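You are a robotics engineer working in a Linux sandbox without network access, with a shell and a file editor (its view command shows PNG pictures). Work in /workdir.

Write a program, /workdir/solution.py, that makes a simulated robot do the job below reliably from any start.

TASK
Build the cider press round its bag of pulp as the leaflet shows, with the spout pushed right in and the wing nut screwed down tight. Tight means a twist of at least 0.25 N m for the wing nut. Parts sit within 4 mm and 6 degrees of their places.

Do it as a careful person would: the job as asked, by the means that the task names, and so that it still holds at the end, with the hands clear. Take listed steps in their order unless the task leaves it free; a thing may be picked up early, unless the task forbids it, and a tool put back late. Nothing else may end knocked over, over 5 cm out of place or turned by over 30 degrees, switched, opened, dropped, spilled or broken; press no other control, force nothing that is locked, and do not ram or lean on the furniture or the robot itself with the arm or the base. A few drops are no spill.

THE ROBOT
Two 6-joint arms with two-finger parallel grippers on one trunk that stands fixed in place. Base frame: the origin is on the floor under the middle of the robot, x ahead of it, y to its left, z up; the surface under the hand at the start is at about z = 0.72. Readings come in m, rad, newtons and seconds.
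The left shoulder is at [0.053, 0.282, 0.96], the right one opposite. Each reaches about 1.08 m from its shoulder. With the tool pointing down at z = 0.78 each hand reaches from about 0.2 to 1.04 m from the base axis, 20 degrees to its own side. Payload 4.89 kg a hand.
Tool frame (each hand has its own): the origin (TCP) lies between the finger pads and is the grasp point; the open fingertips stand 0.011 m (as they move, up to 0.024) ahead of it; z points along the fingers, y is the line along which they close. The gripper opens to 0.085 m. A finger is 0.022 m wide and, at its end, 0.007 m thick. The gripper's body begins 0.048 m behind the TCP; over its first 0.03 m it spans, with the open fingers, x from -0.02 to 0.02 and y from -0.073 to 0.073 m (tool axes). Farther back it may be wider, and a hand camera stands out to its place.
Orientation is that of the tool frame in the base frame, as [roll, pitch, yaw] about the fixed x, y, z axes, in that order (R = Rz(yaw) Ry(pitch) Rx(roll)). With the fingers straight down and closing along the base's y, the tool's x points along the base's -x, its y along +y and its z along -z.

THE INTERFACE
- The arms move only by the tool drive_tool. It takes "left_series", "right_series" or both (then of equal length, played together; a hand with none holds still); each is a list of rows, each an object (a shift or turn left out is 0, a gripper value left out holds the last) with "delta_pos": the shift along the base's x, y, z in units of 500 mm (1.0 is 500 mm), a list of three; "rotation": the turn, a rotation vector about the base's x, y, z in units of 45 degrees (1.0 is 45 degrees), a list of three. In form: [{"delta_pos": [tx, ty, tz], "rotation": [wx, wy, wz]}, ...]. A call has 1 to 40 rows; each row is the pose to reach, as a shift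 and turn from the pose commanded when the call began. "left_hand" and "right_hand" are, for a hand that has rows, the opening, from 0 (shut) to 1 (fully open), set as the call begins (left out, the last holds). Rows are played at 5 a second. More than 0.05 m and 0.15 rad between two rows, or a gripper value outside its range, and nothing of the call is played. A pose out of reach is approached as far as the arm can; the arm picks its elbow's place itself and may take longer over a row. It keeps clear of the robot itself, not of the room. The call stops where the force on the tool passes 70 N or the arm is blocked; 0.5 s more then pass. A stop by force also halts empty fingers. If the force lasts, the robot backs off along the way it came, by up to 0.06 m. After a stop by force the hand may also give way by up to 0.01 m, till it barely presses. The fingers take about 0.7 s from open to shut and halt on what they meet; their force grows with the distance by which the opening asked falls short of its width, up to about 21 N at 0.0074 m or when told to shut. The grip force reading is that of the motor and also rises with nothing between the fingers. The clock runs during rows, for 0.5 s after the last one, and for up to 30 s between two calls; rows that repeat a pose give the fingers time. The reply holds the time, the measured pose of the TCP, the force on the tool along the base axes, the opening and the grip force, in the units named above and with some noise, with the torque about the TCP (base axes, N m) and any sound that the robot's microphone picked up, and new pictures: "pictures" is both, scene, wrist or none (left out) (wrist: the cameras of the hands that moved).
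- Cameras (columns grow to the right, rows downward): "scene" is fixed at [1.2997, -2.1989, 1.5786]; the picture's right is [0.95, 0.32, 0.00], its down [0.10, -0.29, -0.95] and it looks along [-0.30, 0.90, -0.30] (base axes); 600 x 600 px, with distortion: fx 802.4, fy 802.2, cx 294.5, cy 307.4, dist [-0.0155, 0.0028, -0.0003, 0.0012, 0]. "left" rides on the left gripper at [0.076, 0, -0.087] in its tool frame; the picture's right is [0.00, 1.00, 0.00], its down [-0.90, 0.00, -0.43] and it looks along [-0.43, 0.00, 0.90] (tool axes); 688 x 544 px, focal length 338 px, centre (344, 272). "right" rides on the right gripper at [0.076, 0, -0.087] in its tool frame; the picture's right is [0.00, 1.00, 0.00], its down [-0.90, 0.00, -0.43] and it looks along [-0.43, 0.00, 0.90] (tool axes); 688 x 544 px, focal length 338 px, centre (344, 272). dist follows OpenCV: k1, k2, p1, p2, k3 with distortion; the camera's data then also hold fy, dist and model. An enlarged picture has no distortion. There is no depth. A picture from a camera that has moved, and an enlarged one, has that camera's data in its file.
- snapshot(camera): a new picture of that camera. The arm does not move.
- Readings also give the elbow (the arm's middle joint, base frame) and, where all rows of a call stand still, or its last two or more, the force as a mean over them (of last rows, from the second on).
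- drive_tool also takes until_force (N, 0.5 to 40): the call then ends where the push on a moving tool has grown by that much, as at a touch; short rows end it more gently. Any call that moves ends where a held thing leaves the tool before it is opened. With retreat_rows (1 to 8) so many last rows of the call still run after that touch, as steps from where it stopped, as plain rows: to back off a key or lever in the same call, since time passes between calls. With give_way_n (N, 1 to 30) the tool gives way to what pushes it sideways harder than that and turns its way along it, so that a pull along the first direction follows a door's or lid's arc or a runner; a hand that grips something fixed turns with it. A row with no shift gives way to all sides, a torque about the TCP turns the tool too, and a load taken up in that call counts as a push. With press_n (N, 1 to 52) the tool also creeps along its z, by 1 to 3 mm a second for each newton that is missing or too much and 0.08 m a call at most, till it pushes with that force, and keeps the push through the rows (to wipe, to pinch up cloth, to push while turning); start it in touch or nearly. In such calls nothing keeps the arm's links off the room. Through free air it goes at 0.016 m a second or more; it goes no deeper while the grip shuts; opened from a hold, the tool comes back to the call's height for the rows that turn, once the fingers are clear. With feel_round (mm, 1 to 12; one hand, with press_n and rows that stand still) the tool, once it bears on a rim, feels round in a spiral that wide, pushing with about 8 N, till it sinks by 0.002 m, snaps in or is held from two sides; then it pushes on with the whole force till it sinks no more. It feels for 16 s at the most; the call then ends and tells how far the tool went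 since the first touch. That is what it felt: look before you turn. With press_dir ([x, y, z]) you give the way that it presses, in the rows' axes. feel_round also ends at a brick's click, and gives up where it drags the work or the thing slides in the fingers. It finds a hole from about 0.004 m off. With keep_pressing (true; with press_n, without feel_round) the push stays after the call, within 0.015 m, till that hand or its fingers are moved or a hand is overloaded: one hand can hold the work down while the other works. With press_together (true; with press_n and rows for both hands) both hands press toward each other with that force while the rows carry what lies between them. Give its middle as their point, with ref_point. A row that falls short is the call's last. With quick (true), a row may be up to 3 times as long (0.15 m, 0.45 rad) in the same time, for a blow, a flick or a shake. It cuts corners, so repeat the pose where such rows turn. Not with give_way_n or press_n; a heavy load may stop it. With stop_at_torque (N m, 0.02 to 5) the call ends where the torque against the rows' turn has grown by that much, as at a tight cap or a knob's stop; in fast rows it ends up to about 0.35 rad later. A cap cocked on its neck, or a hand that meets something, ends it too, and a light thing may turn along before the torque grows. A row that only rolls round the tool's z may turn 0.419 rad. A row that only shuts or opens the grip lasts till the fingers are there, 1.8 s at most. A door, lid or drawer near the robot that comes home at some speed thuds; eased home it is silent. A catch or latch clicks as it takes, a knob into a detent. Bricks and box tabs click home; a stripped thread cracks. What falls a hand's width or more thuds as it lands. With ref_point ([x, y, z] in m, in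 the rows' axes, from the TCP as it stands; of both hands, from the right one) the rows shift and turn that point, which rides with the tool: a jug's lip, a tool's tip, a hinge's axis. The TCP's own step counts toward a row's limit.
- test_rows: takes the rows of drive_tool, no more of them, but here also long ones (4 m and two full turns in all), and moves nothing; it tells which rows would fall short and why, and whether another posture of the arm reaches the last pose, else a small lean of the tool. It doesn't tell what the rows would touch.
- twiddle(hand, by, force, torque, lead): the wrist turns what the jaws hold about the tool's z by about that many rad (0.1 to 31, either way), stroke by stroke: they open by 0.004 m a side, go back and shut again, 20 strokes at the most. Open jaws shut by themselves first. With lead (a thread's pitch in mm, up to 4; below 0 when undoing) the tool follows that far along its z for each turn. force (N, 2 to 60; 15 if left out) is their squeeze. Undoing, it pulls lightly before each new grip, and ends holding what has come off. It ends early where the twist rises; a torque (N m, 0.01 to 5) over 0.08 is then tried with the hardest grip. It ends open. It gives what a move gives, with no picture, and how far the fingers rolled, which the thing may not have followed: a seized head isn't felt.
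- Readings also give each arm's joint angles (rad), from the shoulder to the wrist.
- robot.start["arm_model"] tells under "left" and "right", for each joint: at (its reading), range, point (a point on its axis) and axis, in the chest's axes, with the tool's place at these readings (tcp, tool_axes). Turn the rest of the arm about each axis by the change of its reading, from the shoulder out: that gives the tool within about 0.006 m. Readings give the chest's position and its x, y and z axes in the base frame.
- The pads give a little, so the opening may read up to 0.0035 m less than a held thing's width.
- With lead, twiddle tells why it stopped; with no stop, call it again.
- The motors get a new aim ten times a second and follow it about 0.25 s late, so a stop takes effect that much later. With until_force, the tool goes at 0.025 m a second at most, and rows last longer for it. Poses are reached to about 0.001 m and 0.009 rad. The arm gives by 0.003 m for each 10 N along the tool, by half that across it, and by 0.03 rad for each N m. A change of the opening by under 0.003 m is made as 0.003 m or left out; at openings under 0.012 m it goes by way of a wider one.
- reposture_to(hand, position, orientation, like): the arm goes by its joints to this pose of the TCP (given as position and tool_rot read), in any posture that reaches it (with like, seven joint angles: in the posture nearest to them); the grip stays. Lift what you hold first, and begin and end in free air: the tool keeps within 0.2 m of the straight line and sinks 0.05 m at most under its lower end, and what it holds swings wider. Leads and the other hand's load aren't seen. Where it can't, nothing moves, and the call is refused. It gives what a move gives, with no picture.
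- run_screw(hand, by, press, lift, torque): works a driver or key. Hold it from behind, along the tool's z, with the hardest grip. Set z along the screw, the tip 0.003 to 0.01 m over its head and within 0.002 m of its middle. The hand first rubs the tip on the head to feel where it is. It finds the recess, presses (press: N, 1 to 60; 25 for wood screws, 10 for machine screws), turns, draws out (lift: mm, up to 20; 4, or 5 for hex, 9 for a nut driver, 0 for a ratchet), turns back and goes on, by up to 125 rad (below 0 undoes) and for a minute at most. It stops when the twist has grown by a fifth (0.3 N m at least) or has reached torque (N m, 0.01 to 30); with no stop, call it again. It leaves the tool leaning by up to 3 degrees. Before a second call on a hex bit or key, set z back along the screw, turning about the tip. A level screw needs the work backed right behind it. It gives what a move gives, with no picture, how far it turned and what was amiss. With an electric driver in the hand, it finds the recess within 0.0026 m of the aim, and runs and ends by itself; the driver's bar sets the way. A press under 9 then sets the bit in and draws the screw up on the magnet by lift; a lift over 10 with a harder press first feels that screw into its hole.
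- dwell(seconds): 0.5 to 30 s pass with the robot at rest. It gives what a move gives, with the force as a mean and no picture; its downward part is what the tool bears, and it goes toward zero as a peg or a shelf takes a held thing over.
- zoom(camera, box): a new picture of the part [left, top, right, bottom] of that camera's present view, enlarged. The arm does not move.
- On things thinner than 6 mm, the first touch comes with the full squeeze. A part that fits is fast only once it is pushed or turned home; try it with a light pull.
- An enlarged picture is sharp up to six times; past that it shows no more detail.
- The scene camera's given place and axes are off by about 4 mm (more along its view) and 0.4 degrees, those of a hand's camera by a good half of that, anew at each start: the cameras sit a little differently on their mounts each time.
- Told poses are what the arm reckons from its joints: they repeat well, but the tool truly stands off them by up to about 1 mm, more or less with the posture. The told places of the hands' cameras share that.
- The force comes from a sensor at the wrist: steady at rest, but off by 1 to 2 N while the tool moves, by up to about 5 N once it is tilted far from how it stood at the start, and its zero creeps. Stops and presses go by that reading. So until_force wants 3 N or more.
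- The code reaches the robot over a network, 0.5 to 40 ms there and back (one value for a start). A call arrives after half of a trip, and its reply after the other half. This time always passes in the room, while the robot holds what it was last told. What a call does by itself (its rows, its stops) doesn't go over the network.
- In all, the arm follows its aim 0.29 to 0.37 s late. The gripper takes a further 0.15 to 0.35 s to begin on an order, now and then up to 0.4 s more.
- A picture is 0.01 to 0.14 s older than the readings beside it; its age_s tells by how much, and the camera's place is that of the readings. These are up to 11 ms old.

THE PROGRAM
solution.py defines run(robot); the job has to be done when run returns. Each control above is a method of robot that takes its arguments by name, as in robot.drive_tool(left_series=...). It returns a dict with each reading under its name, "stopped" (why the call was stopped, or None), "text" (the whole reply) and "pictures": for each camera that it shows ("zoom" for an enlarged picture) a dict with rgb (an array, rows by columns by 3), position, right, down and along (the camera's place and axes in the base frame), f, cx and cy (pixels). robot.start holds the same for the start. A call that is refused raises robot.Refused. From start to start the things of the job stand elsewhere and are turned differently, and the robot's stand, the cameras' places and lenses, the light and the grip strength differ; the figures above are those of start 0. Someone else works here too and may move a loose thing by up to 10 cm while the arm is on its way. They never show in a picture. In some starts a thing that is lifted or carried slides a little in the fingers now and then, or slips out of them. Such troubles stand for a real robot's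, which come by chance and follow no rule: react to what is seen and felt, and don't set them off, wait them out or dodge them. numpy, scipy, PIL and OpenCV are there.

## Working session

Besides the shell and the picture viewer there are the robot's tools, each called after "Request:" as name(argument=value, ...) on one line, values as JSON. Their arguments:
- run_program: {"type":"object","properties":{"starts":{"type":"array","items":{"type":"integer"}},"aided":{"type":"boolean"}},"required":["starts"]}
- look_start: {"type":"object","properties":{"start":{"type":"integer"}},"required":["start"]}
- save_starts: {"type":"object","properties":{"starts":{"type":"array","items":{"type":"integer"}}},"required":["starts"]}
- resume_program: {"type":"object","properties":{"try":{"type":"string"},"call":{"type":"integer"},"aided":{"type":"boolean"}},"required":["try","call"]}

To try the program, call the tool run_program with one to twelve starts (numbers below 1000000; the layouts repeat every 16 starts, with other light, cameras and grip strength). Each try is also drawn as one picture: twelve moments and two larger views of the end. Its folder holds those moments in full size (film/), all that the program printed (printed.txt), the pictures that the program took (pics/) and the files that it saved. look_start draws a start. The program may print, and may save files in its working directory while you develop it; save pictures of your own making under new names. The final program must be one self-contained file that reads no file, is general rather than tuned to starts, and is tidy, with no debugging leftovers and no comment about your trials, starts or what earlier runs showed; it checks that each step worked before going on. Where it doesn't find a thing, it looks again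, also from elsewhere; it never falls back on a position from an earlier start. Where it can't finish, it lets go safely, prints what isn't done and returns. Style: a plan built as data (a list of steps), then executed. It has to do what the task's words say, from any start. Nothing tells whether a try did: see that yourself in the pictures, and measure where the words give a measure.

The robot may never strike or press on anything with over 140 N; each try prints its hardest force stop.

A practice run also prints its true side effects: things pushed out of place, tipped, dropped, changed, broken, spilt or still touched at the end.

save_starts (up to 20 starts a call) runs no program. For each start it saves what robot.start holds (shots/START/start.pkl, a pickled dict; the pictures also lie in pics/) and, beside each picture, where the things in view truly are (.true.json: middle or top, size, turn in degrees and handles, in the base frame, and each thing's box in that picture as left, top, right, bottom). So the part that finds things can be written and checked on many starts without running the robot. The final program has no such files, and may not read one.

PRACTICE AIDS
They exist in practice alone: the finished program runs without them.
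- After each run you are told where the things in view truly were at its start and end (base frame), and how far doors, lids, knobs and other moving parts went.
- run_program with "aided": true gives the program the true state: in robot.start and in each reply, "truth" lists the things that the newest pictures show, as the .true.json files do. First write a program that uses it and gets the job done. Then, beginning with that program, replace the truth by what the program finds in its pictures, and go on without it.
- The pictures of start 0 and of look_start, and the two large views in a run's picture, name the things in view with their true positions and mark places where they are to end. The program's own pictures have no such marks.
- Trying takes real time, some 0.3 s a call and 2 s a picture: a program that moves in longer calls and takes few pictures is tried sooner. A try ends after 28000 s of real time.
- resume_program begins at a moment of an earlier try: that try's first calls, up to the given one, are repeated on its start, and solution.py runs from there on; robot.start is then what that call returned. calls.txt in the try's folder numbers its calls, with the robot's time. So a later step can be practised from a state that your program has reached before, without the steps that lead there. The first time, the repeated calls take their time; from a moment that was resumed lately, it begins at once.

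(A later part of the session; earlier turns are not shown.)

```bash
cd /workdir && t(){ awk -v a=$2 -v b=$3 '{n=substr($1,2)+0} n>=a&&n<=b' runs/019_start$1/trace.txt | sed 's/the commanded pose is now the measured one//; s/ M \[[^]]*\]//' | cut -c1-190; echo; }; t 20 67 71; t 25 340 344; t 27 366 370; t 27 435 438;  t 22 353 358; t 26 298 301; t 28 189 192; t 21 352 355
```

```text
[67] t 141.9 right [0.7772, -0.1054, 0.7868] [-3.14, 0.002, 2.88] w 0.038 F [0.0, 0.3, 0.4] {} None []
[68] t 144.8 right [0.777, -0.1052, 0.7463] [-3.14, 0.002, 2.88] w 0.038 F [0.4, 0.0, 0.5] {'until_force': 6} None []
[69] t 146.2 right [0.777, -0.1053, 0.7463] [3.136, -0.005, 2.88] w 0.0 F [0.26, -0.06, 0.56] {'right_hand': 0.0} None []
[70] t 148.1 right [0.777, -0.1053, 0.7759] [3.136, -0.005, 2.88] w 0.0 F [0.5, 0.1, -0.4] {} None []
[71] t 149.2 left [0.3802, 0.5456, 1.1998] [3.14, -0.005, -3.138] w 0.0853 F [0.02, 0.21, -0.08] {} None []

[340] t 721.1 right [0.7848, -0.3631, 0.7879] [-3.14, 0.0, -1.316] w 0.0703 F [-0.3, 0.0, 0.8] {} None []
[341] t 723.9 right [0.7853, -0.3631, 0.7471] [-3.14, 0.0, -1.316] w 0.0703 F [0.7, 0.2, 0.7] {'until_force': 6} None []
[342] t 725.9 right [0.7853, -0.3631, 0.7473] [-3.14, 0.0, -1.32] w 0.0 F [0.75, -0.05, 0.92] {'right_hand': 0.0} None []
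[343] t 727.7 right [0.785, -0.3633, 0.7768] [-3.14, 0.0, -1.32] w 0.0 F [-0.3, -0.4, 0.0] {} None []
[344] t 728.7 left [0.3802, 0.546, 1.2001] [3.14, -0.007, 3.135] w 0.0216 F [0.18, 0.18, -0.6] {} None []

[366] t 785.8 right [0.7798, -0.4117, 0.8046] [3.138, -0.003, 3.035] w 0.0248 F [0.6, -1.9, 0.2] {} None []
[367] t 788.5 right [0.7799, -0.412, 0.7658] [-3.14, 0.002, 3.035] w 0.0248 F [0.1, -1.5, 0.8] {'until_force': 6} None []
[368] t 789.8 right [0.7799, -0.412, 0.7658] [-3.14, 0.002, 3.035] w 0.0 F [0.21, -1.26, 0.66] {'right_hand': 0.0} None []
[369] t 791.6 right [0.7798, -0.4119, 0.7951] [-3.14, 0.002, 3.035] w 0.0 F [0.5, -1.3, -0.2] {} None []
[370] t 792.7 left [0.3798, 0.5454, 1.2001] [3.14, 0.005, -3.14] w 0.0215 F [-0.17, -0.18, -0.27] {} None []

[435] t 947.2 left [0.7636, -0.0375, 0.7851] [3.138, 0.0, -3.123] w 0.058 F [-0.5, -0.6, 0.2] {} None []
[436] t 950.1 left [0.7631, -0.0383, 0.7451] [-3.14, -0.005, -3.114] w 0.058 F [-0.1, 0.0, 0.2] {'until_force': 6} None []
[437] t 952.3 left [0.7631, -0.0381, 0.7448] [-3.136, -0.003, -3.114] w 0.0408 F [-0.2, -0.18, 0.13] {'left_hand': 0.0} None []
[438] t 954.0 left [0.7631, -0.0386, 0.775] [-3.136, -0.002, -3.114] w 0.0305 F [-0.6, -0.4, -0.4] {} stopped in row 6 (left hand): the held thing left the tool;  []

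[353] t 764.4 right [0.3638, -0.2642, 0.7826] [-3.138, -0.497, -2.882] w 0.0583 F [3.5, 3.3, -1.0] {} None []
[354] t 767.1 right [0.3455, -0.27, 0.7478] [3.136, -0.503, -2.878] w 0.0583 F [3.5, 3.9, -0.6] {'until_force': 6} None []
[355] t 769.0 right [0.3455, -0.27, 0.7478] [3.135, -0.503, -2.878] w 0.0416 F [3.6, 3.86, -0.58] {'right_hand': 0.0} None []
[356] t 770.8 right [0.3456, -0.2702, 0.7781] [3.135, -0.503, -2.878] w 0.0416 F [3.7, 3.1, -2.9] {} None []
[357] t 772.2 right [0.3459, -0.27, 0.9054] [3.14, -0.495, -2.878] w 0.0079 F [3.6, 2.8, -1.6] {} stopped in row 4 (right hand): the held thing left the tool;  []
[358] t 773.5 right [0.3457, -0.27, 0.9056] [3.14, -0.498, -2.878] w 0.0 F [3.54, 3.08, -1.5] {} None []

[298] t 654.8 right [0.5796, -0.3633, 0.9006] [3.14, -0.005, -1.576] w 0.03 F [-0.3, 0.6, 0.3] {} None []
[299] t 657.7 right [0.58, -0.3631, 0.8601] [-3.138, 0.003, -1.576] w 0.03 F [-0.4, 0.6, 0.0] {'until_force': 6} None []
[300] t 659.0 right [0.58, -0.3631, 0.8601] [-3.138, 0.003, -1.576] w 0.01 F [-0.51, 0.49, 0.24] {'right_hand': 0.0} None []
[301] t 660.6 right [0.5795, -0.3634, 0.8898] [-3.138, 0.003, -1.576] w 0.0 F [-1.3, 0.3, -1.1] {} stopped in row 6 (right hand): the held thing left the tool;  []

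[189] t 414.3 left [0.5625, 0.2286, 0.86] [-3.141, -0.005, 1.735] w 0.0296 F [0.2, -0.1, 0.5] {'until_force': 6} None []
[190] t 415.6 left [0.5626, 0.2286, 0.86] [-3.141, -0.005, 1.735] w 0.01 F [0.0, -0.05, 0.52] {'left_hand': 0.0} None []
[191] t 417.5 left [0.562, 0.2283, 0.8903] [-3.141, -0.005, 1.737] w 0.01 F [0.1, -0.1, -0.8] {} None []
[192] t 422.6 left [0.5934, -0.0022, 1.1351] [3.136, 0.002, -2.639] w 0.0 F [0.2, 0.4, -0.3] {} stopped in row 23 (left hand): the held thing left the tool;  ['heard: thud']

[353] t 801.9 left [0.4221, -0.3539, 0.7848] [-3.14, -0.248, -2.616] w 0.0581 F [1.6, -0.1, 0.3] {} None []
[354] t 804.4 left [0.4268, -0.3569, 0.7985] [-3.115, -0.243, -2.616] w 0.0581 F [1.4, 0.4, -0.2] {'until_force': 6} stopped in row 7 (left hand): the arm was blocked (forearm on something o
[355] t 805.6 left [0.4278, -0.3506, 0.8148] [3.138, -0.249, -2.619] w 0.0581 F [1.8, -0.2, -0.8] {} None ['hardest press of base, trunk or arm so far: 80 N', 'stops so far: 1']
```

```bash
cd /workdir && python - <<'E'
import cv2,numpy as np,glob
def f(run,pat): return sorted(glob.glob(f'runs/019_start{run}/{pat}'))
L=[f(22,'m37*_washer.jpg')[0],f(22,'m38*_pan.jpg')[0],f(21,'m35*close_washer.jpg')[0],f(31,'m092_socket.jpg')[0],f(31,'m092_spout_in.jpg')[0],f(28,'m19*_view.jpg')[0]]
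ims=[cv2.resize(cv2.imread(x),(688,544)) for x in L]
for i,x in zip(ims,L): cv2.putText(i,x[9:-4],(8,30),0,0.9,(0,255,255),2)
cv2.imwrite('pics/m1.png',cv2.resize(np.vstack([np.hstack(ims[:3]),np.hstack(ims[3:])]),None,fx=0.65,fy=0.65,interpolation=cv2.INTER_AREA))
E
awk '/== push the spout/,/SETBACK/' runs/019_start31/log.txt | cut -c1-150 | tail -9; awk '/== slip the washer/,/SETBACK the pan/' runs/019_start22/log.txt | cut -c1-150
```

```text
[81] backstop at [4.1, -0.2, 0.8, 3.9, -1.0, -2.6] [1.2, 0.7, 0.6]
[82] fingers spout 0.7955 0.7955 [0.3, 0.7, 1.2, 0.0, 47.7, -2.6] [0.3, 0.7, 1.0, 0.1, 54.1, -2.5]
[84] fingers spout 0.8068 0.8409 [0.2, 0.7, 1.7, 0.0, 42.6, -3.2] [0.2, 0.7, 1.8, -0.0, 43.8, -3.1]
[85] socket 0.9333 [0.8, -1.5, -0.0, -0.0, 0.0, -0.0]
[87] start [1.5, -0.3, 0.9, -0.7, 1.6, -1.9] [-0.5, -6.3, -2.7]
[89] pushed [14.9, -0.3, 0.1, 6.3, 34.6, -0.4] [48.9635, -3.0022, 4.2] None
[92] socket 1.0 [-4.2, -1.2, -0.0, -0.0, 0.0, -0.0]
[92] spout [4.1, -0.1, -0.0, 0.0, -0.0, -2.1] 0.3529
[92] SETBACK the spout is not in its socket
[350] == slip the washer on the spindle
[350] choice washer 1.0867 right [6.8, 0.0, 27.8, 0.0, 500.0, 0.0] [339.0, -271.6, 719.9, -0.0, 0.0, 261.7]
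[352] close washer 1.0 [0.1, 0.2, 0.0, -0.0, 0.0, -0.0]
[358] SETBACK the washer slipped from the right hand
[362] view pan right 0.4417 [-0.3, 0.6, 0.0, -0.0, 0.0, -2062.2]
[365] spot washer right 0.3327 0.026 0.4167 0.0625 [576.2, 49.6, 719.9, 0.0, 0.0, -15.1]
[372] spot washer right 0.9598 1.0 1.0 1.0 [337.9, -265.7, 719.9, -0.0, 0.0, 0.0]
[372] choice washer 1.0978 right [6.8, 0.0, 27.8, 0.0, 500.0, 0.0] [337.9, -265.7, 719.9, -0.0, 0.0, 1047.2]
[374] close washer 1.0 [0.1, -0.2, 0.0, -0.0, 0.0, 0.0]
[380] fingers washer 0.875 0.875 [-0.3, 0.2, -0.2, -0.1, 1.9, -0.3] [-0.3, 0.2, -0.2, -0.2, 0.4, -1.1]
[381] pan right 0.025 0.0087 [0.1, 0.5, 0.0, -0.0, 0.0, 0.0]
[381] SETBACK the pan is not where it was
```

```bash
cd /workdir && ls && wc -l src/*.py dev/*.py | tail -80 && ls runs 2>/dev/null | tail -30
```

```text
dev
pics
runs
shots
solution.py
src
start0
    87 src/10_geometry.py
   143 src/20_shapes.py
   182 src/30_vision.py
   210 src/40_hand.py
   146 src/45_kinds.py
   238 src/50_bench.py
   212 src/60_handling.py
   380 src/70_job.py
    43 dev/base0.py
    10 dev/build.py
    29 dev/devtop.py
    30 dev/e1.py
    23 dev/e2.py
    20 dev/e3.py
    28 dev/e4.py
    27 dev/e5.py
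    11 dev/ed.py
    90 dev/fuzz.py
    17 dev/g1.py
    12 dev/g2.py
     5 dev/g3.py
    26 dev/h1.py
    10 dev/h2.py
    24 dev/h3.py
    11 dev/k1.py
    13 dev/l1.py
    18 dev/l2.py
    14 dev/lay.py
    96 dev/meas.py
     8 dev/mont.py
     9 dev/o1.py
    35 dev/o2.py
    21 dev/o3.py
    33 dev/off.py
    13 dev/offjob.py
   266 dev/p1.py
    27 dev/p2.py
   148 dev/p3.py
   132 dev/p4.py
    14 dev/r1.py
    42 dev/r2.py
     6 dev/resume.py
     9 dev/show.py
    18 dev/st.py
     9 dev/sum.py
    10 dev/t1.py
    29 dev/t2.py
    39 dev/t3.py
    11 dev/t4.py
    37 dev/t5.py
    18 dev/v1.py
    11 dev/v1b.py
    28 dev/v2.py
    40 dev/x1.py
     1 dev/x2.py
     5 dev/x3.py
  3174 total
005_start0
006_start0
007_start0
009_start0
010_start0
011_start0
012_start0
013_start0
014_start0
015_start0
016_start1
016_start15
016_start2
016_start3
017_start15
017_start17
017_start5
017_start8
018_start15
018_start3
018_start6
018_start7
019_start20
019_start21
019_start22
019_start25
019_start26
019_start27
019_start28
019_start31
```

```bash
cd /workdir && cat src/10_geometry.py src/20_shapes.py
```

```text
"""Build the cider press round its bag of pulp, in the order of the leaflet.

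Parts are found by fitting their outlines to pictures from the hand cameras. Each part is measured
again in the fingers, set in place under a force guard and checked before the next step begins.
Poses are 4 x 4 matrices and lengths are in metres. A part's frame has its origin under its middle.
"""
from collections import namedtuple
from copy import copy
from dataclasses import dataclass
from itertools import product
from typing import Optional, Sequence

import cv2
import numpy as np
from numpy.linalg import inv, norm
from scipy.ndimage import median_filter
from scipy.optimize import least_squares, linear_sum_assignment
from scipy.spatial.distance import cdist
from scipy.spatial.transform import Rotation


class Setback(Exception):
    """A step went wrong in a way that another attempt may put right."""


# ---------------------------------------------------------------------------------------------
# Poses
# ---------------------------------------------------------------------------------------------

def pose_of(rotation, position):
    pose = np.eye(4)
    pose[:3, :3], pose[:3, 3] = rotation, position
    return pose


def shift(x=0.0, y=0.0, z=0.0):
    return pose_of(np.eye(3), (x, y, z))


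def turn(x=0.0, y=0.0, z=0.0):
    return twist([0, 0, 0, x, y, z])


def twist(step):
    """The pose, or poses, of a shift and a rotation vector given as six numbers."""
    step = np.asarray(step, float)
    poses = np.zeros(step.shape[:-1] + (4, 4))
    poses[..., :3, :3] = Rotation.from_rotvec(step[..., 3:]).as_matrix()
    poses[..., :3, 3], poses[..., 3, 3] = step[..., :3], 1
    return poses


def difference(target, origin):
    """The shift and the rotation vector, along the base axes, that lead from origin to target."""
    rotation = Rotation.from_matrix(target[:3, :3] @ origin[:3, :3].T)
    return np.concatenate([target[:3, 3] - origin[:3, 3], rotation.as_rotvec()])


def displaced(origin, step):
    return pose_of(twist(step)[:3, :3] @ origin[:3, :3], origin[:3, 3] + step[:3])


def apply(pose, points):
    return points @ np.swapaxes(pose[..., :3, :3], -1, -2) + pose[..., None, :3, 3]


def heading(pose):
    return np.arctan2(pose[1, 0], pose[0, 0])


def wrapped(angle):
    return (angle + np.pi) % (2 * np.pi) - np.pi


def grid(*axes):
    """All combinations of the given values, one to a row."""
    return np.stack(np.meshgrid(*axes, indexing='ij'), -1).reshape(-1, len(axes))


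def span(half, step):
    count = int(round(half / step))
    return np.arange(-count, count + 1) * step


DOWN = np.diag([-1.0, 1.0, -1.0, 1.0])


# ---------------------------------------------------------------------------------------------
# The parts
# ---------------------------------------------------------------------------------------------

NOMINAL_TABLE = 0.72
RIM_RADIUS, RIM_HEIGHT = 0.115, 0.070
SPINDLE_HEIGHT, BAG_HEIGHT = 0.241, 0.150
POCKET_COUNT, POCKET_RADIUS, POCKET_FLOOR = 14, 0.075, 0.050
SOCKET_MOUTH, SOCKET_DEPTH, SOCKET_WIDTH = 0.141, 0.0273, 0.035
STAVE_THICKNESS, STAVE_WIDTH, STAVE_LENGTH = 0.010, 0.027, 0.128
SPOUT_LENGTH, SPOUT_WIDTH, SPOUT_HEIGHT = 0.066, 0.024, 0.0138
SPOUT_FLOOR = 0.0514
HOOP_HEIGHT, TAB_RADIUS, TAB_TOP = 0.019, 0.0815, 0.043
RACK_HEIGHT, RACK_FLOOR = 0.0275, 0.006
RACK_SLOTS = ([(0.028, y) for y in (-0.087, -0.029, 0.029, 0.087)]
              + [(-0.028, y) for y in (-0.058, 0.0, 0.058)])

# Hue from, hue to (degrees), least and most saturation, with the table taken as grey.
GREEN = (115, 195, 0.08, 1.0)
RED = (-25, 10, 0.30, 1.0)
COPPER = (4, 52, 0.22, 1.0)
BROWN = (10, 35, 0.20, 1.0)
WOOD = (20, 66, 0.10, 1.0)
BRASS = (36, 100, 0.10, 1.0)
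GREY = (-60, 300, 0.0, 0.22)

# An outline has a row for each point on an edge: its place, the direction onto the face that the
# edge bounds, the edge's own direction, and 1 where that face is the brighter side (0: either).
# Faces are points that have the part's colour, and points around a loose part do not.
Shape = namedtuple('Shape', 'outline faces colour around', defaults=[None])


def circle(radius, height, count, hole=False, start=0.0, end=2 * np.pi):
    angles = np.linspace(start, end, count, endpoint=False)
    out = np.c_[np.cos(angles), np.sin(angles), np.zeros(count)]
    return np.c_[out * radius + (0, 0, height), out if hole else -out, np.cross(out, (0, 0, 1)),
                 np.full(count, float(hole))]


def line(start, end, count, bright=0, facing=(0, 0, 1)):
    """An edge with its face on the left, as seen from the side that the face looks to."""
    start, end = np.array(start, float), np.array(end, float)
    along = (end - start) / norm(end - start)
    points = start + np.linspace(0.12, 0.88, count)[:, None] * (end - start)
    return np.c_[points, np.tile([*np.cross(facing, along), *along, bright], (count, 1))]


def rectangle(size_x, size_y, height, counts, hole=False, bright=0):
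    corners = [(x * size_x / 2, y * size_y / 2, height) for x, y in ((-1, -1), (1, -1), (1, 1), (-1, 1))]
    sides = [(corners[k], corners[(k + 1) % 4]) for k in range(4)]
    return np.vstack([line(*(side[::-1] if hole else side), counts[k % 2], bright or hole)
                      for k, side in enumerate(sides)])


def placed(pose, outline):
    rotation = pose[:3, :3].T
    return np.c_[apply(pose, outline[:, :3]), outline[:, 3:6] @ rotation, outline[:, 6:9] @ rotation,
                 outline[:, 9]]


def with_opposite(outline):
    return np.vstack([outline, placed(turn(z=np.pi), outline)])


def with_mirrored(outline):
    return np.vstack([outline, outline * (1, -1, 1, 1, -1, 1, 1, -1, 1, 1)])


def dots(radius, height, count=8):
    return circle(radius, height, count)[:, :3]


def pocket(number):
    """Where a stave stands in the pan; pockets count anticlockwise from the socket."""
    return turn(z=(number + 0.5) * 2 * np.pi / POCKET_COUNT) @ shift(POCKET_RADIUS, 0, POCKET_FLOOR)


def ring_shape(radius, hole, height, colour):
    return Shape(np.vstack([circle(radius, height, 48), circle(hole, height, 32, hole=True)]),
                 dots((radius + hole) / 2, height), colour, dots(radius + 0.014, height / 2, 12))


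RIM = Shape(np.vstack([circle(0.1149, RIM_HEIGHT, 60, start=0.2, end=6.1), circle(0.1107, RIM_HEIGHT, 60, True)]),
            dots(0.105, RIM_HEIGHT - 0.008, 12), GREEN)
SOCKET = np.vstack([with_mirrored(line((0.116, -0.0175, RIM_HEIGHT), (0.14, -0.0175, RIM_HEIGHT), 10)),
                    line((0.14, -0.0175, RIM_HEIGHT), (0.14, 0.0175, RIM_HEIGHT), 10)])
POCKETS = np.vstack([placed(pocket(k), rectangle(0.013, 0.030, RIM_HEIGHT - POCKET_FLOOR, (3, 4), hole=True))
                     for k in range(POCKET_COUNT)])
PAN = Shape(np.vstack([RIM.outline, SOCKET, POCKETS]), grid([0.122, 0.134], [-0.011, 0.011], [RIM_HEIGHT]), GREEN)

STAVE_TOP = Shape(np.vstack([rectangle(0.007, 0.024, STAVE_LENGTH, (4, 10)),
                             rectangle(STAVE_THICKNESS, STAVE_WIDTH, STAVE_LENGTH - 0.0015, (4, 10))]),
                  grid([0.0], [-0.008, 0.0, 0.008], [STAVE_LENGTH]), WOOD)
STAVE_CORNERS = np.array([(0, -0.0135, 0.002), (0, -0.0135, STAVE_LENGTH - 0.002), (0, -0.0115, STAVE_LENGTH),
                          (0, 0.012, STAVE_LENGTH)])
HELD_STAVE = Shape(np.vstack([
    line((-0.004, -0.0135, 0.002), (0.004, -0.0135, 0.002), 12, facing=(0, -1, 0)),
    line((0.004, -0.0135, STAVE_LENGTH - 0.002), (-0.004, -0.0135, STAVE_LENGTH - 0.002), 4, facing=(0, -1, 0)),
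    line((-0.0035, -0.0115, STAVE_LENGTH), (0.0035, -0.0115, STAVE_LENGTH), 8),
    line((0.0035, 0.0117, STAVE_LENGTH), (-0.0035, 0.0117, STAVE_LENGTH), 10),
    line((0.005, -0.0125, 0.0), (0.005, -0.0125, 0.1), 6, facing=(0, -1, 0)),
    line((-0.005, -0.0125, 0.1), (-0.005, -0.0125, 0.0), 6, facing=(0, -1, 0))]),
    STAVE_TOP.faces, WOOD)
RACK = Shape(rectangle(0.096, 0.2293, RACK_HEIGHT, (14, 26)),
             grid([-0.041, 0.0, 0.041], [-0.107, -0.04, 0.04, 0.107], [RACK_HEIGHT]), WOOD,
             np.vstack([grid([-0.062, 0.062], [-0.1, 0.1], [0.02]), grid([-0.04, 0.0, 0.04], [-0.128, 0.128], [0.02])]))

SPOUT = Shape(np.vstack([
    with_mirrored(line((-0.017, -0.012, SPOUT_HEIGHT), (0.031, -0.012, SPOUT_HEIGHT), 16)),
    with_mirrored(line((0.031, -0.0095, SPOUT_HEIGHT), (-0.017, -0.0095, SPOUT_HEIGHT), 12)),
    with_mirrored(line((-0.017, -0.0095, SPOUT_HEIGHT), (-0.017, -0.012, SPOUT_HEIGHT), 3, bright=1)),
    with_mirrored(line((-0.033, -0.012, 0.004), (-0.017, -0.012, SPOUT_HEIGHT), 5)),
    line((-0.033, 0.0095, 0.0027), (-0.033, -0.0095, 0.0027), 8),
    line((0.033, -0.0085, 0.0025), (0.033, 0.0085, 0.0025), 8)]),
    grid([-0.028, -0.01, 0.01, 0.028], [-0.006, 0.006], [0.007]), COPPER,
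    np.vstack([grid([-0.025, 0.0, 0.025], [-0.022, 0.022], [0.007]), grid([-0.043, 0.043], [-0.008, 0.008], [0.005])]))
SPOUT_END = Shape(SPOUT.outline[SPOUT.outline[:, 0] < -0.005], SPOUT.faces[SPOUT.faces[:, 0] < 0], COPPER)

BAND = Shape(np.vstack([circle(0.0859, HOOP_HEIGHT, 80), circle(0.0722, HOOP_HEIGHT, 80, hole=True)]),
             dots(0.079, HOOP_HEIGHT, 12), GREY)
TABS = Shape(with_opposite(placed(shift(TAB_RADIUS), np.vstack([
    rectangle(0.0033, 0.026, TAB_TOP - 0.0005, (2, 8)),
    with_mirrored(line((0, 0.013, HOOP_HEIGHT), (0, 0.013, TAB_TOP), 10, facing=(1, 0, 0)))]))),
    BAND.faces, GREY)
HOOP = Shape(np.vstack([BAND.outline, TABS.outline]), BAND.faces, GREY)

PLATE_HEIGHT, BLOCK_HEIGHT, WASHER_HEIGHT, NUT_HEIGHT = 0.034, 0.026, 0.014, 0.024
PLATE = Shape(np.vstack([circle(0.0667, 0.014, 72), ring_shape(0.0231, 0.0087, PLATE_HEIGHT, WOOD).outline]),
              dots(0.055, 0.014), WOOD, dots(0.08, 0.006, 12))
BLOCK = ring_shape(0.027, 0.0102, BLOCK_HEIGHT, BROWN)
WASHER = ring_shape(0.021, 0.0099, WASHER_HEIGHT, BRASS)
HUB = ring_shape(0.018, 0.0083, NUT_HEIGHT, RED)
WINGS = Shape(with_opposite(with_mirrored(np.vstack([line((0.018, -0.0035, 0.025), (0.030, -0.0035, 0.0355), 5),
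                                                     line((0.030, -0.0035, 0.0355), (0.043, -0.0035, 0.034), 5)]))),
              grid([-0.04, -0.032, -0.024, 0.024, 0.032, 0.04], [0.0], [0.03]), RED)
NUT = Shape(np.vstack([HUB.outline, WINGS.outline]), WINGS.faces, RED)

# The leaflet leans back; its frame has its origin in the middle of its foot.
LEAFLET_PAGE = turn(y=1.02) @ shift(-0.151)
LEAFLET = Shape(placed(LEAFLET_PAGE, rectangle(0.3, 0.431, 0.0, (30, 40), bright=1)),
                apply(LEAFLET_PAGE, grid([-0.145, 0.145], span(0.2, 0.05), [0.0])), GREY)
```

```bash
cd /workdir && cat src/30_vision.py src/40_hand.py
```

```text
# ---------------------------------------------------------------------------------------------
# Pictures
# ---------------------------------------------------------------------------------------------

DIRECTIONS = 12
ON_TABLE = np.array([0.01, 0.01, 1e-5, 1e-5, 1e-5, 0.3])


def table_tint(rgb):
    """The colour cast of a camera, from a picture that is mostly table."""
    pixels = rgb[:300:4, ::4].reshape(-1, 3).astype(float)
    pixels = pixels[(pixels.min(1) > 50) & (pixels.max(1) < 245)]
    tints = pixels / pixels.mean(1, keepdims=True)
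    tint = np.median(tints[np.ptp(tints, axis=1) < 0.35], axis=0)
    for _ in range(5):
        offsets = norm(tints - tint, axis=1)
        tint = np.median(tints[offsets <= np.quantile(offsets, 0.4)], axis=0)
    return tint


class Picture:
    """A picture with its camera, in which outlines can be scored and fitted."""

    def __init__(self, data, tint, correction=np.eye(4)):
        axes = Rotation.from_matrix(np.array([data['right'], data['down'], data['along']]).T)
        self.told = pose_of(axes.as_matrix(), data['position'])
        self.camera = self.told @ correction
        self.focal, self.centre = data['f'], np.array([data['cx'], data['cy']]) - 0.5
        self.image = cv2.GaussianBlur((data['rgb'] / tint).astype(np.float32), (0, 0), 0.8)
        self.size = np.array(self.image.shape[1::-1])
        self.hsv = cv2.cvtColor(self.image, cv2.COLOR_RGB2HSV)
        self.masks, self.edge_maps = {}, {}
        self.call, self.tint = CALLS[0], tint  #DEV

    def project(self, points, camera=None):
        camera = self.camera if camera is None else camera
        local = (points - camera[:3, 3]) @ camera[:3, :3]
        return self.centre + self.focal * local[..., :2] / np.maximum(local[..., 2:], 1e-3)

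    def shows(self, pixels, border=2):
        return ((pixels > border) & (pixels < self.size - 1 - border)).all(-1)

    def scale(self, pose):
        """Pixels to a metre at the place of that pose."""
        return self.focal / max((pose[:3, 3] - self.camera[:3, 3]) @ self.camera[:3, 2], 0.05)

    def lookup(self, layers, pixels, *layer):
        columns, rows = np.moveaxis(np.clip(pixels + 0.5, 0, self.size - 1).astype(np.int32), -1, 0)
        return layers[(*layer, rows, columns)] * self.shows(pixels)

    def has_colour(self, colour, points):
        if colour not in self.masks:
            hue, saturation, value = cv2.split(self.hsv)
            hue = (hue + 60) % 360 - 60
            self.masks[colour] = ((hue >= colour[0]) & (hue <= colour[1]) & (saturation >= colour[2])
                                  & (saturation <= colour[3]) & (value > (70 if colour == GREY else 15)))
        return self.lookup(self.masks[colour], self.project(points))

    def edge_map(self, slack):
        """For each direction, how clearly an edge runs that way within slack pixels of each pixel."""
        if slack not in self.edge_maps:
            soft = cv2.GaussianBlur(np.sqrt(self.image) * 20, (0, 0), max(0.5, min(slack / 3, 1.5)))
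            gx, gy = (cv2.Sobel(soft, cv2.CV_32F, *order, scale=1 / 8) for order in ((1, 0), (0, 1)))
            xx, yy, xy = (gx * gx).mean(2), (gy * gy).mean(2), (gx * gy).mean(2)
            kernel = cv2.getStructuringElement(cv2.MORPH_ELLIPSE, (2 * slack + 1, 2 * slack + 1))
            layers = []
            for angle in np.arange(DIRECTIONS) * 2 * np.pi / DIRECTIONS:
                across = ((yy - xx) * np.cos(angle) - 2 * xy * np.sin(angle)) / (xx + yy + 9)
                layer = np.maximum(across, 0).astype(np.float32) ** 2
                layers.append(0.5 * cv2.dilate(layer, kernel) + 0.5 * np.sqrt(abs(cv2.blur(layer, kernel.shape))))
            self.edge_maps[slack] = np.array(layers)
        return self.edge_maps[slack]

    def colour_match(self, shape, poses, loose):
        match = self.has_colour(shape.colour, apply(poses, shape.faces)).mean(-1)
        if loose and shape.around is not None:
            match *= 1 - self.has_colour(shape.colour, apply(poses, shape.around)).mean(-1)
        return match

    def scores(self, shape, poses, slack, loose=False):
        """How well the shape's colour and edges match at each pose, give or take slack metres."""
        colour = self.colour_match(shape, poses, loose)
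        scores = np.zeros(len(poses))
        likely = np.flatnonzero(colour >= max(0.25, 0.6 * colour.max()))
        if len(likely):
            edges = self.edge_map(int(np.clip(slack * self.scale(poses[likely[len(likely) // 2]]), 1, 8)))
            points, ahead = shape.outline[:, :3], shape.outline[:, :3] + 1e-3 * shape.outline[:, 6:9]
            for part in np.array_split(likely, 1 + len(likely) * len(points) // 400000):
                pixels = self.project(apply(poses[part], points))
                along = self.project(apply(poses[part], ahead)) - pixels
                layer = np.round(np.arctan2(along[..., 1], along[..., 0]) * DIRECTIONS / np.pi).astype(int)
                scores[part] = self.lookup(edges, pixels, layer % DIRECTIONS).mean(1) * (0.5 + 0.5 * colour[part])
        return scores

    def best(self, shape, poses, slack):
        return poses[self.scores(shape, poses, slack).argmax()]

    def edges(self, shape, pose, reach):
        """The outline's points that have an edge within reach metres, with its pixels and normals."""
        outline = placed(pose, shape.outline)
        points, inward = outline[:, :3], outline[:, 3:6]
        pixels = self.project(points)
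        along = self.project(points + 1e-4 * outline[:, 6:9]) - pixels
        along /= norm(along, axis=1, keepdims=True) + 1e-12
        normals = along[:, ::-1] * (1, -1)
        normals *= np.sign(((self.project(points + 1e-4 * inward) - pixels) * normals).sum(1))[:, None]
        scale = self.scale(shift(*points.mean(0)))
        half = max(1.5, reach * scale)
        steps = span(half + 1, 0.5)
        samples = (pixels[:, None, None] + steps[:, None, None] * normals[:, None, None]
                   + span(2, 1.0)[:, None] * along[:, None, None]).reshape(len(points), -1, 2)
        profile = cv2.remap(self.image, samples.astype(np.float32), None, cv2.INTER_LINEAR)
        profile = profile.reshape(len(points), len(steps), -1, 3).mean(2)
        change = profile[:, 2:] - profile[:, :-2]
        strength = np.where(outline[:, 9:] > 0, change.sum(2) / np.sqrt(3), norm(change, axis=2))
        before, here, after = strength[:, :-2], strength[:, 1:-1], strength[:, 2:]
        merit = np.sqrt(np.maximum(here, 0)) * (1 - 0.5 * (steps[2:-2] / half) ** 2)
        merit *= (here >= before) & (here > after) & (here > 4)
        pick = np.arange(len(points)), merit.argmax(1)
        bend = np.minimum(before[pick] - 2 * here[pick] + after[pick], -1e-6)
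        offsets = steps[2:-2][pick[1]] + 0.5 * np.clip(0.5 * (before[pick] - after[pick]) / bend, -1, 1)
        on_face = points + inward * (offsets / scale + max(0.001, 2 / scale))[:, None]
        good = (merit[pick] > 0) & self.shows(pixels, half + 2) & self.has_colour(shape.colour, on_face)
        return shape.outline[good, :3], (pixels + offsets[:, None] * normals)[good], normals[good]

    def misfit(self, edges, pose, camera=None):
        points, pixels, normals = edges
        return ((self.project(apply(pose, points), camera) - pixels) * normals).sum(1)

    def support(self, shape, pose, tolerance=0.0004):
        """The share of the outline that lies on edges of the picture."""
        errors = self.misfit(self.edges(shape, pose, 2 * tolerance), pose)
        return (abs(errors) < max(0.7, tolerance * self.scale(pose))).sum() / len(shape.outline)

    def fit(self, shape, guess, freedom=ON_TABLE, reaches=(0.003, 0.0015, 0.0008), frame=None, noise=0.0):
        """The pose that lays the outline on the edges; freedom is its likely error along frame's axes."""
        frame = guess if frame is None else frame
        local, step = inv(frame) @ guess, np.zeros(6)
        weight = max(1.0, noise * self.scale(guess))
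        for reach in reaches:
            edges = self.edges(shape, frame @ twist(step * freedom) @ local, reach)
            softness = max(0.5, reach * self.scale(guess) / 4)

            def errors(trial):
                misfit = self.misfit(edges, frame @ twist(trial * freedom) @ local)
                return np.concatenate([softened(misfit, softness) / weight, softened(trial, 2)])

            step = least_squares(errors, step, max_nfev=15).x
        return frame @ twist(step * freedom) @ local


def softened(errors, softness):
    """Errors whose squares grow only slowly past softness, so that stray edges count little."""
    return np.sign(errors) * softness * np.sqrt(np.log1p((errors / softness) ** 2))


def turned_copies(pose, step, half=np.pi):
    return pose @ twist(grid([0], [0], [0], [0], [0], span(half, step)))


def nearby(pose, half, step, half_turn=0.0, turn_step=1.0):
    return pose @ twist(grid(span(half, step), span(half, step), [0], [0], [0], span(half_turn, turn_step)))


def search(picture, shape, places, turn_step=None, count=3):
    """The best few poses of a shape that stands upright at any of the places, each with its merit."""
    poses = twist(np.c_[places, np.zeros_like(places)])
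    if turn_step:
        poses = poses[picture.has_colour(shape.colour, places + (0, 0, shape.faces[:, 2].mean()))]
        poses = (poses[:, None] @ turned_copies(np.eye(4), turn_step)).reshape(-1, 4, 4)
    if not len(poses):
        return []
    scores, found = picture.scores(shape, poses, 0.003, loose=True), []
    while len(found) < count and scores.max() > 0.2:
        best = poses[scores.argmax()]
        scores[norm(poses[:, :2, 3] - best[:2, 3], axis=1) < 0.04] = 0
        best = picture.best(shape, nearby(best, 0.004, 0.001, turn_step or 0.0, (turn_step or 4.0) / 4), 0.001)
        best = picture.fit(shape, best, reaches=(0.002, 0.001))
        found.append((picture.scores(shape, best[None], 0.001, loose=True)[0], best))
    return found


# ---------------------------------------------------------------------------------------------
# An arm with its gripper and camera
# ---------------------------------------------------------------------------------------------

FULL_OPENING = 0.085
ROLL_LIMIT = 2.92
JOINTS = [0, 1, 3, 4, 5, 6]


def fingertip(width):
    """How far the fingertips stand ahead of the tool centre point at this opening."""
    return np.sqrt(0.057 ** 2 - (width / 2 - 0.0052) ** 2) - 0.0325


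def gripper_balls(width):
    """The gripper as balls (x, y, z, radius) in the tool frame."""
    tip, side = fingertip(width), width / 2
    finger = [(0.006, side + 0.0045, tip - 0.005, 0.005), (0.005, side + 0.007, tip - 0.015, 0.007),
              (0.004, side + 0.007, tip - 0.028, 0.008), (0.005, side + 0.018, tip - 0.049, 0.014),
              (0.002, 0.040 + side / 2.2, -0.047, 0.013), (0.002, 0.054 + side / 8, -0.068 - side / 3, 0.013)]
    balls = [(x * a, y * b, z, radius) for x, y, z, radius in finger for a in (-1, 1) for b in (-1, 1)]
    return np.array(balls + [(0, 0, -0.068, 0.021), (0, 0, -0.12, 0.04), (0, 0, -0.17, 0.042), (0, 0, -0.23, 0.05),
                             (-0.045, 0, -0.10, 0.025), (0.08, 0, -0.10, 0.021)])


def moved_balls(pose, balls):
    centres = apply(pose, balls[:, :3]).reshape(-1, 3)
    return np.c_[centres, np.resize(balls[:, 3], len(centres))]


class Hand:
    """One arm: what it can reach, how it moves and what its camera sees."""

    def __init__(self, robot, side):
        self.robot, self.side, self.reading = robot, side, robot.start
        model = robot.start['arm_model'][side]
        self.chest = pose_of(np.transpose(robot.start['chest axes']), robot.start['chest position'])
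        self.zero, self.limits, self.pivots, self.axes = (np.array(model[key])[JOINTS]
                                                          for key in ('at', 'range', 'point', 'axis'))
        self.axes /= norm(self.axes, axis=1, keepdims=True)
        self.zero_tool = pose_of(Rotation.from_matrix(np.transpose(model['tool_axes'])).as_matrix(), model['tcp'])
        self.base = apply(self.chest, self.pivots)[0]
        self.home = shift(self.base[0] + 0.32, self.base[1] * 1.3, NOMINAL_TABLE + 0.48) @ DOWN
        self.parked = self.body(self.home)
        self.aim = self.tool
        self.tint = table_tint(robot.start['pictures'][side]['rgb'])
        self.mount = inv(self.tool) @ Picture(robot.start['pictures'][side], self.tint).told
        self.correction = np.eye(4)
        self.load = self.gripped = None

    @property
    def tool(self):
        rotation = Rotation.from_euler('xyz', self.reading[self.side + '_tool_rot'])
        return pose_of(rotation.as_matrix(), self.reading[self.side + '_position'])

    @property
    def width(self):
        return self.reading[self.side + '_width']

    @property
    def force(self):
        return np.array(self.reading.get(self.side + '_mean force', self.reading[self.side + '_ft_force']))

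    @property
    def moment(self):
        return np.array(self.reading[self.side + '_moment'])

    def holds(self):
        """Whether the fingers stand at the width of the load."""
        return max(0.0015, self.load.kind.width - 0.004) < self.width < self.load.kind.width + 0.004

    def chain(self, angles):
        """The tool's pose, and a point and the axis of each joint, at these joint angles."""
        pose, pivots, axes = self.chest, [], []
        rotations = Rotation.from_rotvec(self.axes * (angles - self.zero)[:, None]).as_matrix()
        for pivot, axis, rotation in zip(self.pivots, self.axes, rotations):
            pivots.append(pose[:3, :3] @ pivot + pose[:3, 3])
            axes.append(pose[:3, :3] @ axis)
            pose = pose @ pose_of(rotation, pivot - rotation @ pivot)
        return pose @ self.zero_tool, np.array(pivots), np.array(axes)

    def bearing(self, pose):
        return np.arctan2(*(pose[:2, 3] - self.base[:2])[::-1])

    def solve(self, target):
        """Joint angles for the tool pose in the arm's present posture, or None."""
        start, angles = self.chest @ self.zero_tool, self.zero.copy()
        swing = self.bearing(target) - self.bearing(start)
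        angles[0] += swing * self.axes[0, 2]
        angles[5] += wrapped(heading(target) - heading(start) - swing) * self.axes[5, 2]
        for _ in range(25):
            tool, pivots, axes = self.chain(angles)
            error = difference(target, tool)
            if norm(error) < 1e-4:
                angles[5] = wrapped(angles[5])
                return angles
            jacobian = np.c_[np.cross(axes, tool[:3, 3] - pivots), axes].T
            step = np.linalg.solve(jacobian.T @ jacobian + 1e-5 * np.eye(6), jacobian.T @ error)
            angles += step * min(1, 0.4 / abs(step).max())
            angles[:5] = np.clip(angles[:5], *self.limits[:5].T)
        return None

    def ease(self, *targets):
        """The least margin, in radians, to a straight elbow or a joint's limit at these tool poses."""
        least = np.inf
        for target in targets:
            angles = self.solve(target)
            if angles is None:
                return -1.0
            least = min(least, angles[2] - 0.25, 2.6 - angles[2], ROLL_LIMIT - abs(angles[5]),
                        abs(np.sin(angles[4])) - 0.25)
        return least

    def roll(self, target):
        """The wrist's angle at that tool pose, anticlockwise as seen from above."""
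        return self.solve(target)[5] * self.axes[5, 2]

    def body(self, target):
        """The whole arm as balls, with the tool at target."""
        tool, pivots, _ = self.chain(self.solve(target))
        elbow = pivots[2] + (pivots[4] - pivots[3])
        links = [(pivots[1], elbow, 0.06), (elbow, pivots[2], 0.06), (pivots[2], pivots[3], 0.05),
                 (pivots[3], pivots[4], 0.055), (pivots[4], pivots[5], 0.055)]
        balls = [np.c_[np.linspace(start, end, 10), np.full(10, radius)] for start, end, radius in links]
        return np.vstack(balls + [moved_balls(tool, gripper_balls(0.03))])

    def raised(self, pose, height):
        """The pose at that height or above, drawn in towards the shoulder as far as the reach demands."""
        pose = shift(z=max(0.0, height - pose[2, 3])) @ pose
        inward = turn(z=self.bearing(pose))[:3, 0] * -0.015
        nearer = (shift(*(inward * count)) @ pose for count in range(15))
        return next((option for option in nearer if self.ease(option) > 0), pose)

    def way(self, start, end, step=0.04, turn_step=0.13):
        """Poses along the straight way from start to end, turning the way round that the wrist allows."""
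        first, last = self.solve(start), self.solve(end)
        yaw = 0.0 if first is None or last is None else (last - first)[[0, 5]] @ self.axes[[0, 5], 2]
        rest = difference(turn(z=-yaw) @ end, start)[3:]
        offset = end[:3, 3] - start[:3, 3]
        count = int(max(norm(offset) / step, norm(rest + (0, 0, yaw)) / turn_step)) + 1
        return [pose_of((turn(z=yaw * share) @ turn(*(rest * share)) @ start)[:3, :3], start[:3, 3] + offset * share)
                for share in np.arange(1, count + 1) / count]

    def path(self, targets, step=0.04):
        poses = [self.aim]
        for target in targets:
            poses += self.way(poses[-1], target, step)
        return poses

    def play(self, poses, width=None, **options):
        """Drive through the poses; returns why the arm stopped short, or None."""
        if width is not None:
            options[self.side + '_hand'] = min(1.0, width / FULL_OPENING)
        while poses:
            steps = np.array([difference(pose, self.aim) for pose in poses[:40]])
            count = int(np.argmax(np.append(norm(steps[:, 3:], axis=1) > 2.9, True)))
            rows = [{'delta_pos': (step[:3] / 0.5).tolist(), 'rotation': (step[3:] / (np.pi / 4)).tolist()}
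                    for step in steps[:count]]
            self.reading = self.robot.drive_tool(**{self.side + '_series': rows}, **options)
            trace(self, options)  #DEV
            stopped = self.reading['stopped']
            if stopped:
                self.aim = self.reached([self.aim] + poses[:count]) if "row's line" in stopped else self.tool
                if self.load is not None and 'left the tool' in stopped:
                    self.rest()
                    raise Setback(f'the {self.load.kind.name} slipped from the {self.side} hand')
                return stopped
            self.aim, poses = poses[count - 1], poses[count:]
        return None

    def reached(self, poses):
        """The place on the line through the poses that is nearest to the tool."""
        line = [displaced(start, share * difference(end, start))
                for start, end in zip(poses, poses[1:]) for share in np.linspace(0, 1, 11)]
        return min(line, key=lambda pose: norm(pose[:3, 3] - self.tool[:3, 3]))

    def move(self, *targets, width=None, step=0.04):
        """Move through free air along straight lines."""
        poses = self.path(targets, step)
        stopped = self.play(poses[1:] + poses[-1:], width)
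        if stopped or norm(self.tool[:3, 3] - targets[-1][:3, 3]) > 0.01:
            self.aim = self.tool
            raise Setback(f'the {self.side} hand did not get where it was sent ({stopped})')
        if norm(poses[-1][:3, 3] - poses[-2][:3, 3]) > 0.004:
            self.aim = self.tool

    def touch(self, target, force, step=0.002):
        """Creep towards target; returns whether a push of that force ended the move."""
        return self.play(self.way(self.aim, target, step, 0.02), until_force=force) is not None

    def rest(self, width=None):
        """Stand still, setting the opening if one is given."""
        self.play([self.aim] * (3 if width is None else 1), width)

    def look(self, points=None):
        """A picture from this hand, enlarged to the points if any are given."""
        if points is None:
            data = self.robot.snapshot(camera=self.side)['pictures'][self.side]
        else:
            whole = self.robot.start['pictures'][self.side]
            size = np.array(whole['rgb'].shape[1::-1])
            local = apply(inv(self.tool @ self.mount @ self.correction), points)
            pixels = (whole['cx'], whole['cy']) + whole['f'] * local[:, :2] / np.maximum(local[:, 2:], 0.02)
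            half = size * np.clip(((np.ptp(pixels, axis=0) + 24) / size).max(), 1 / 5, 1) / 2
            middle = np.clip((pixels.min(0) + pixels.max(0)) / 2, half, size - half)
            box = np.round([middle - half, middle + half]).astype(int).ravel().tolist()
            data = self.robot.zoom(camera=self.side, box=box)['pictures']['zoom']
        return Picture(data, self.tint, self.correction)
```

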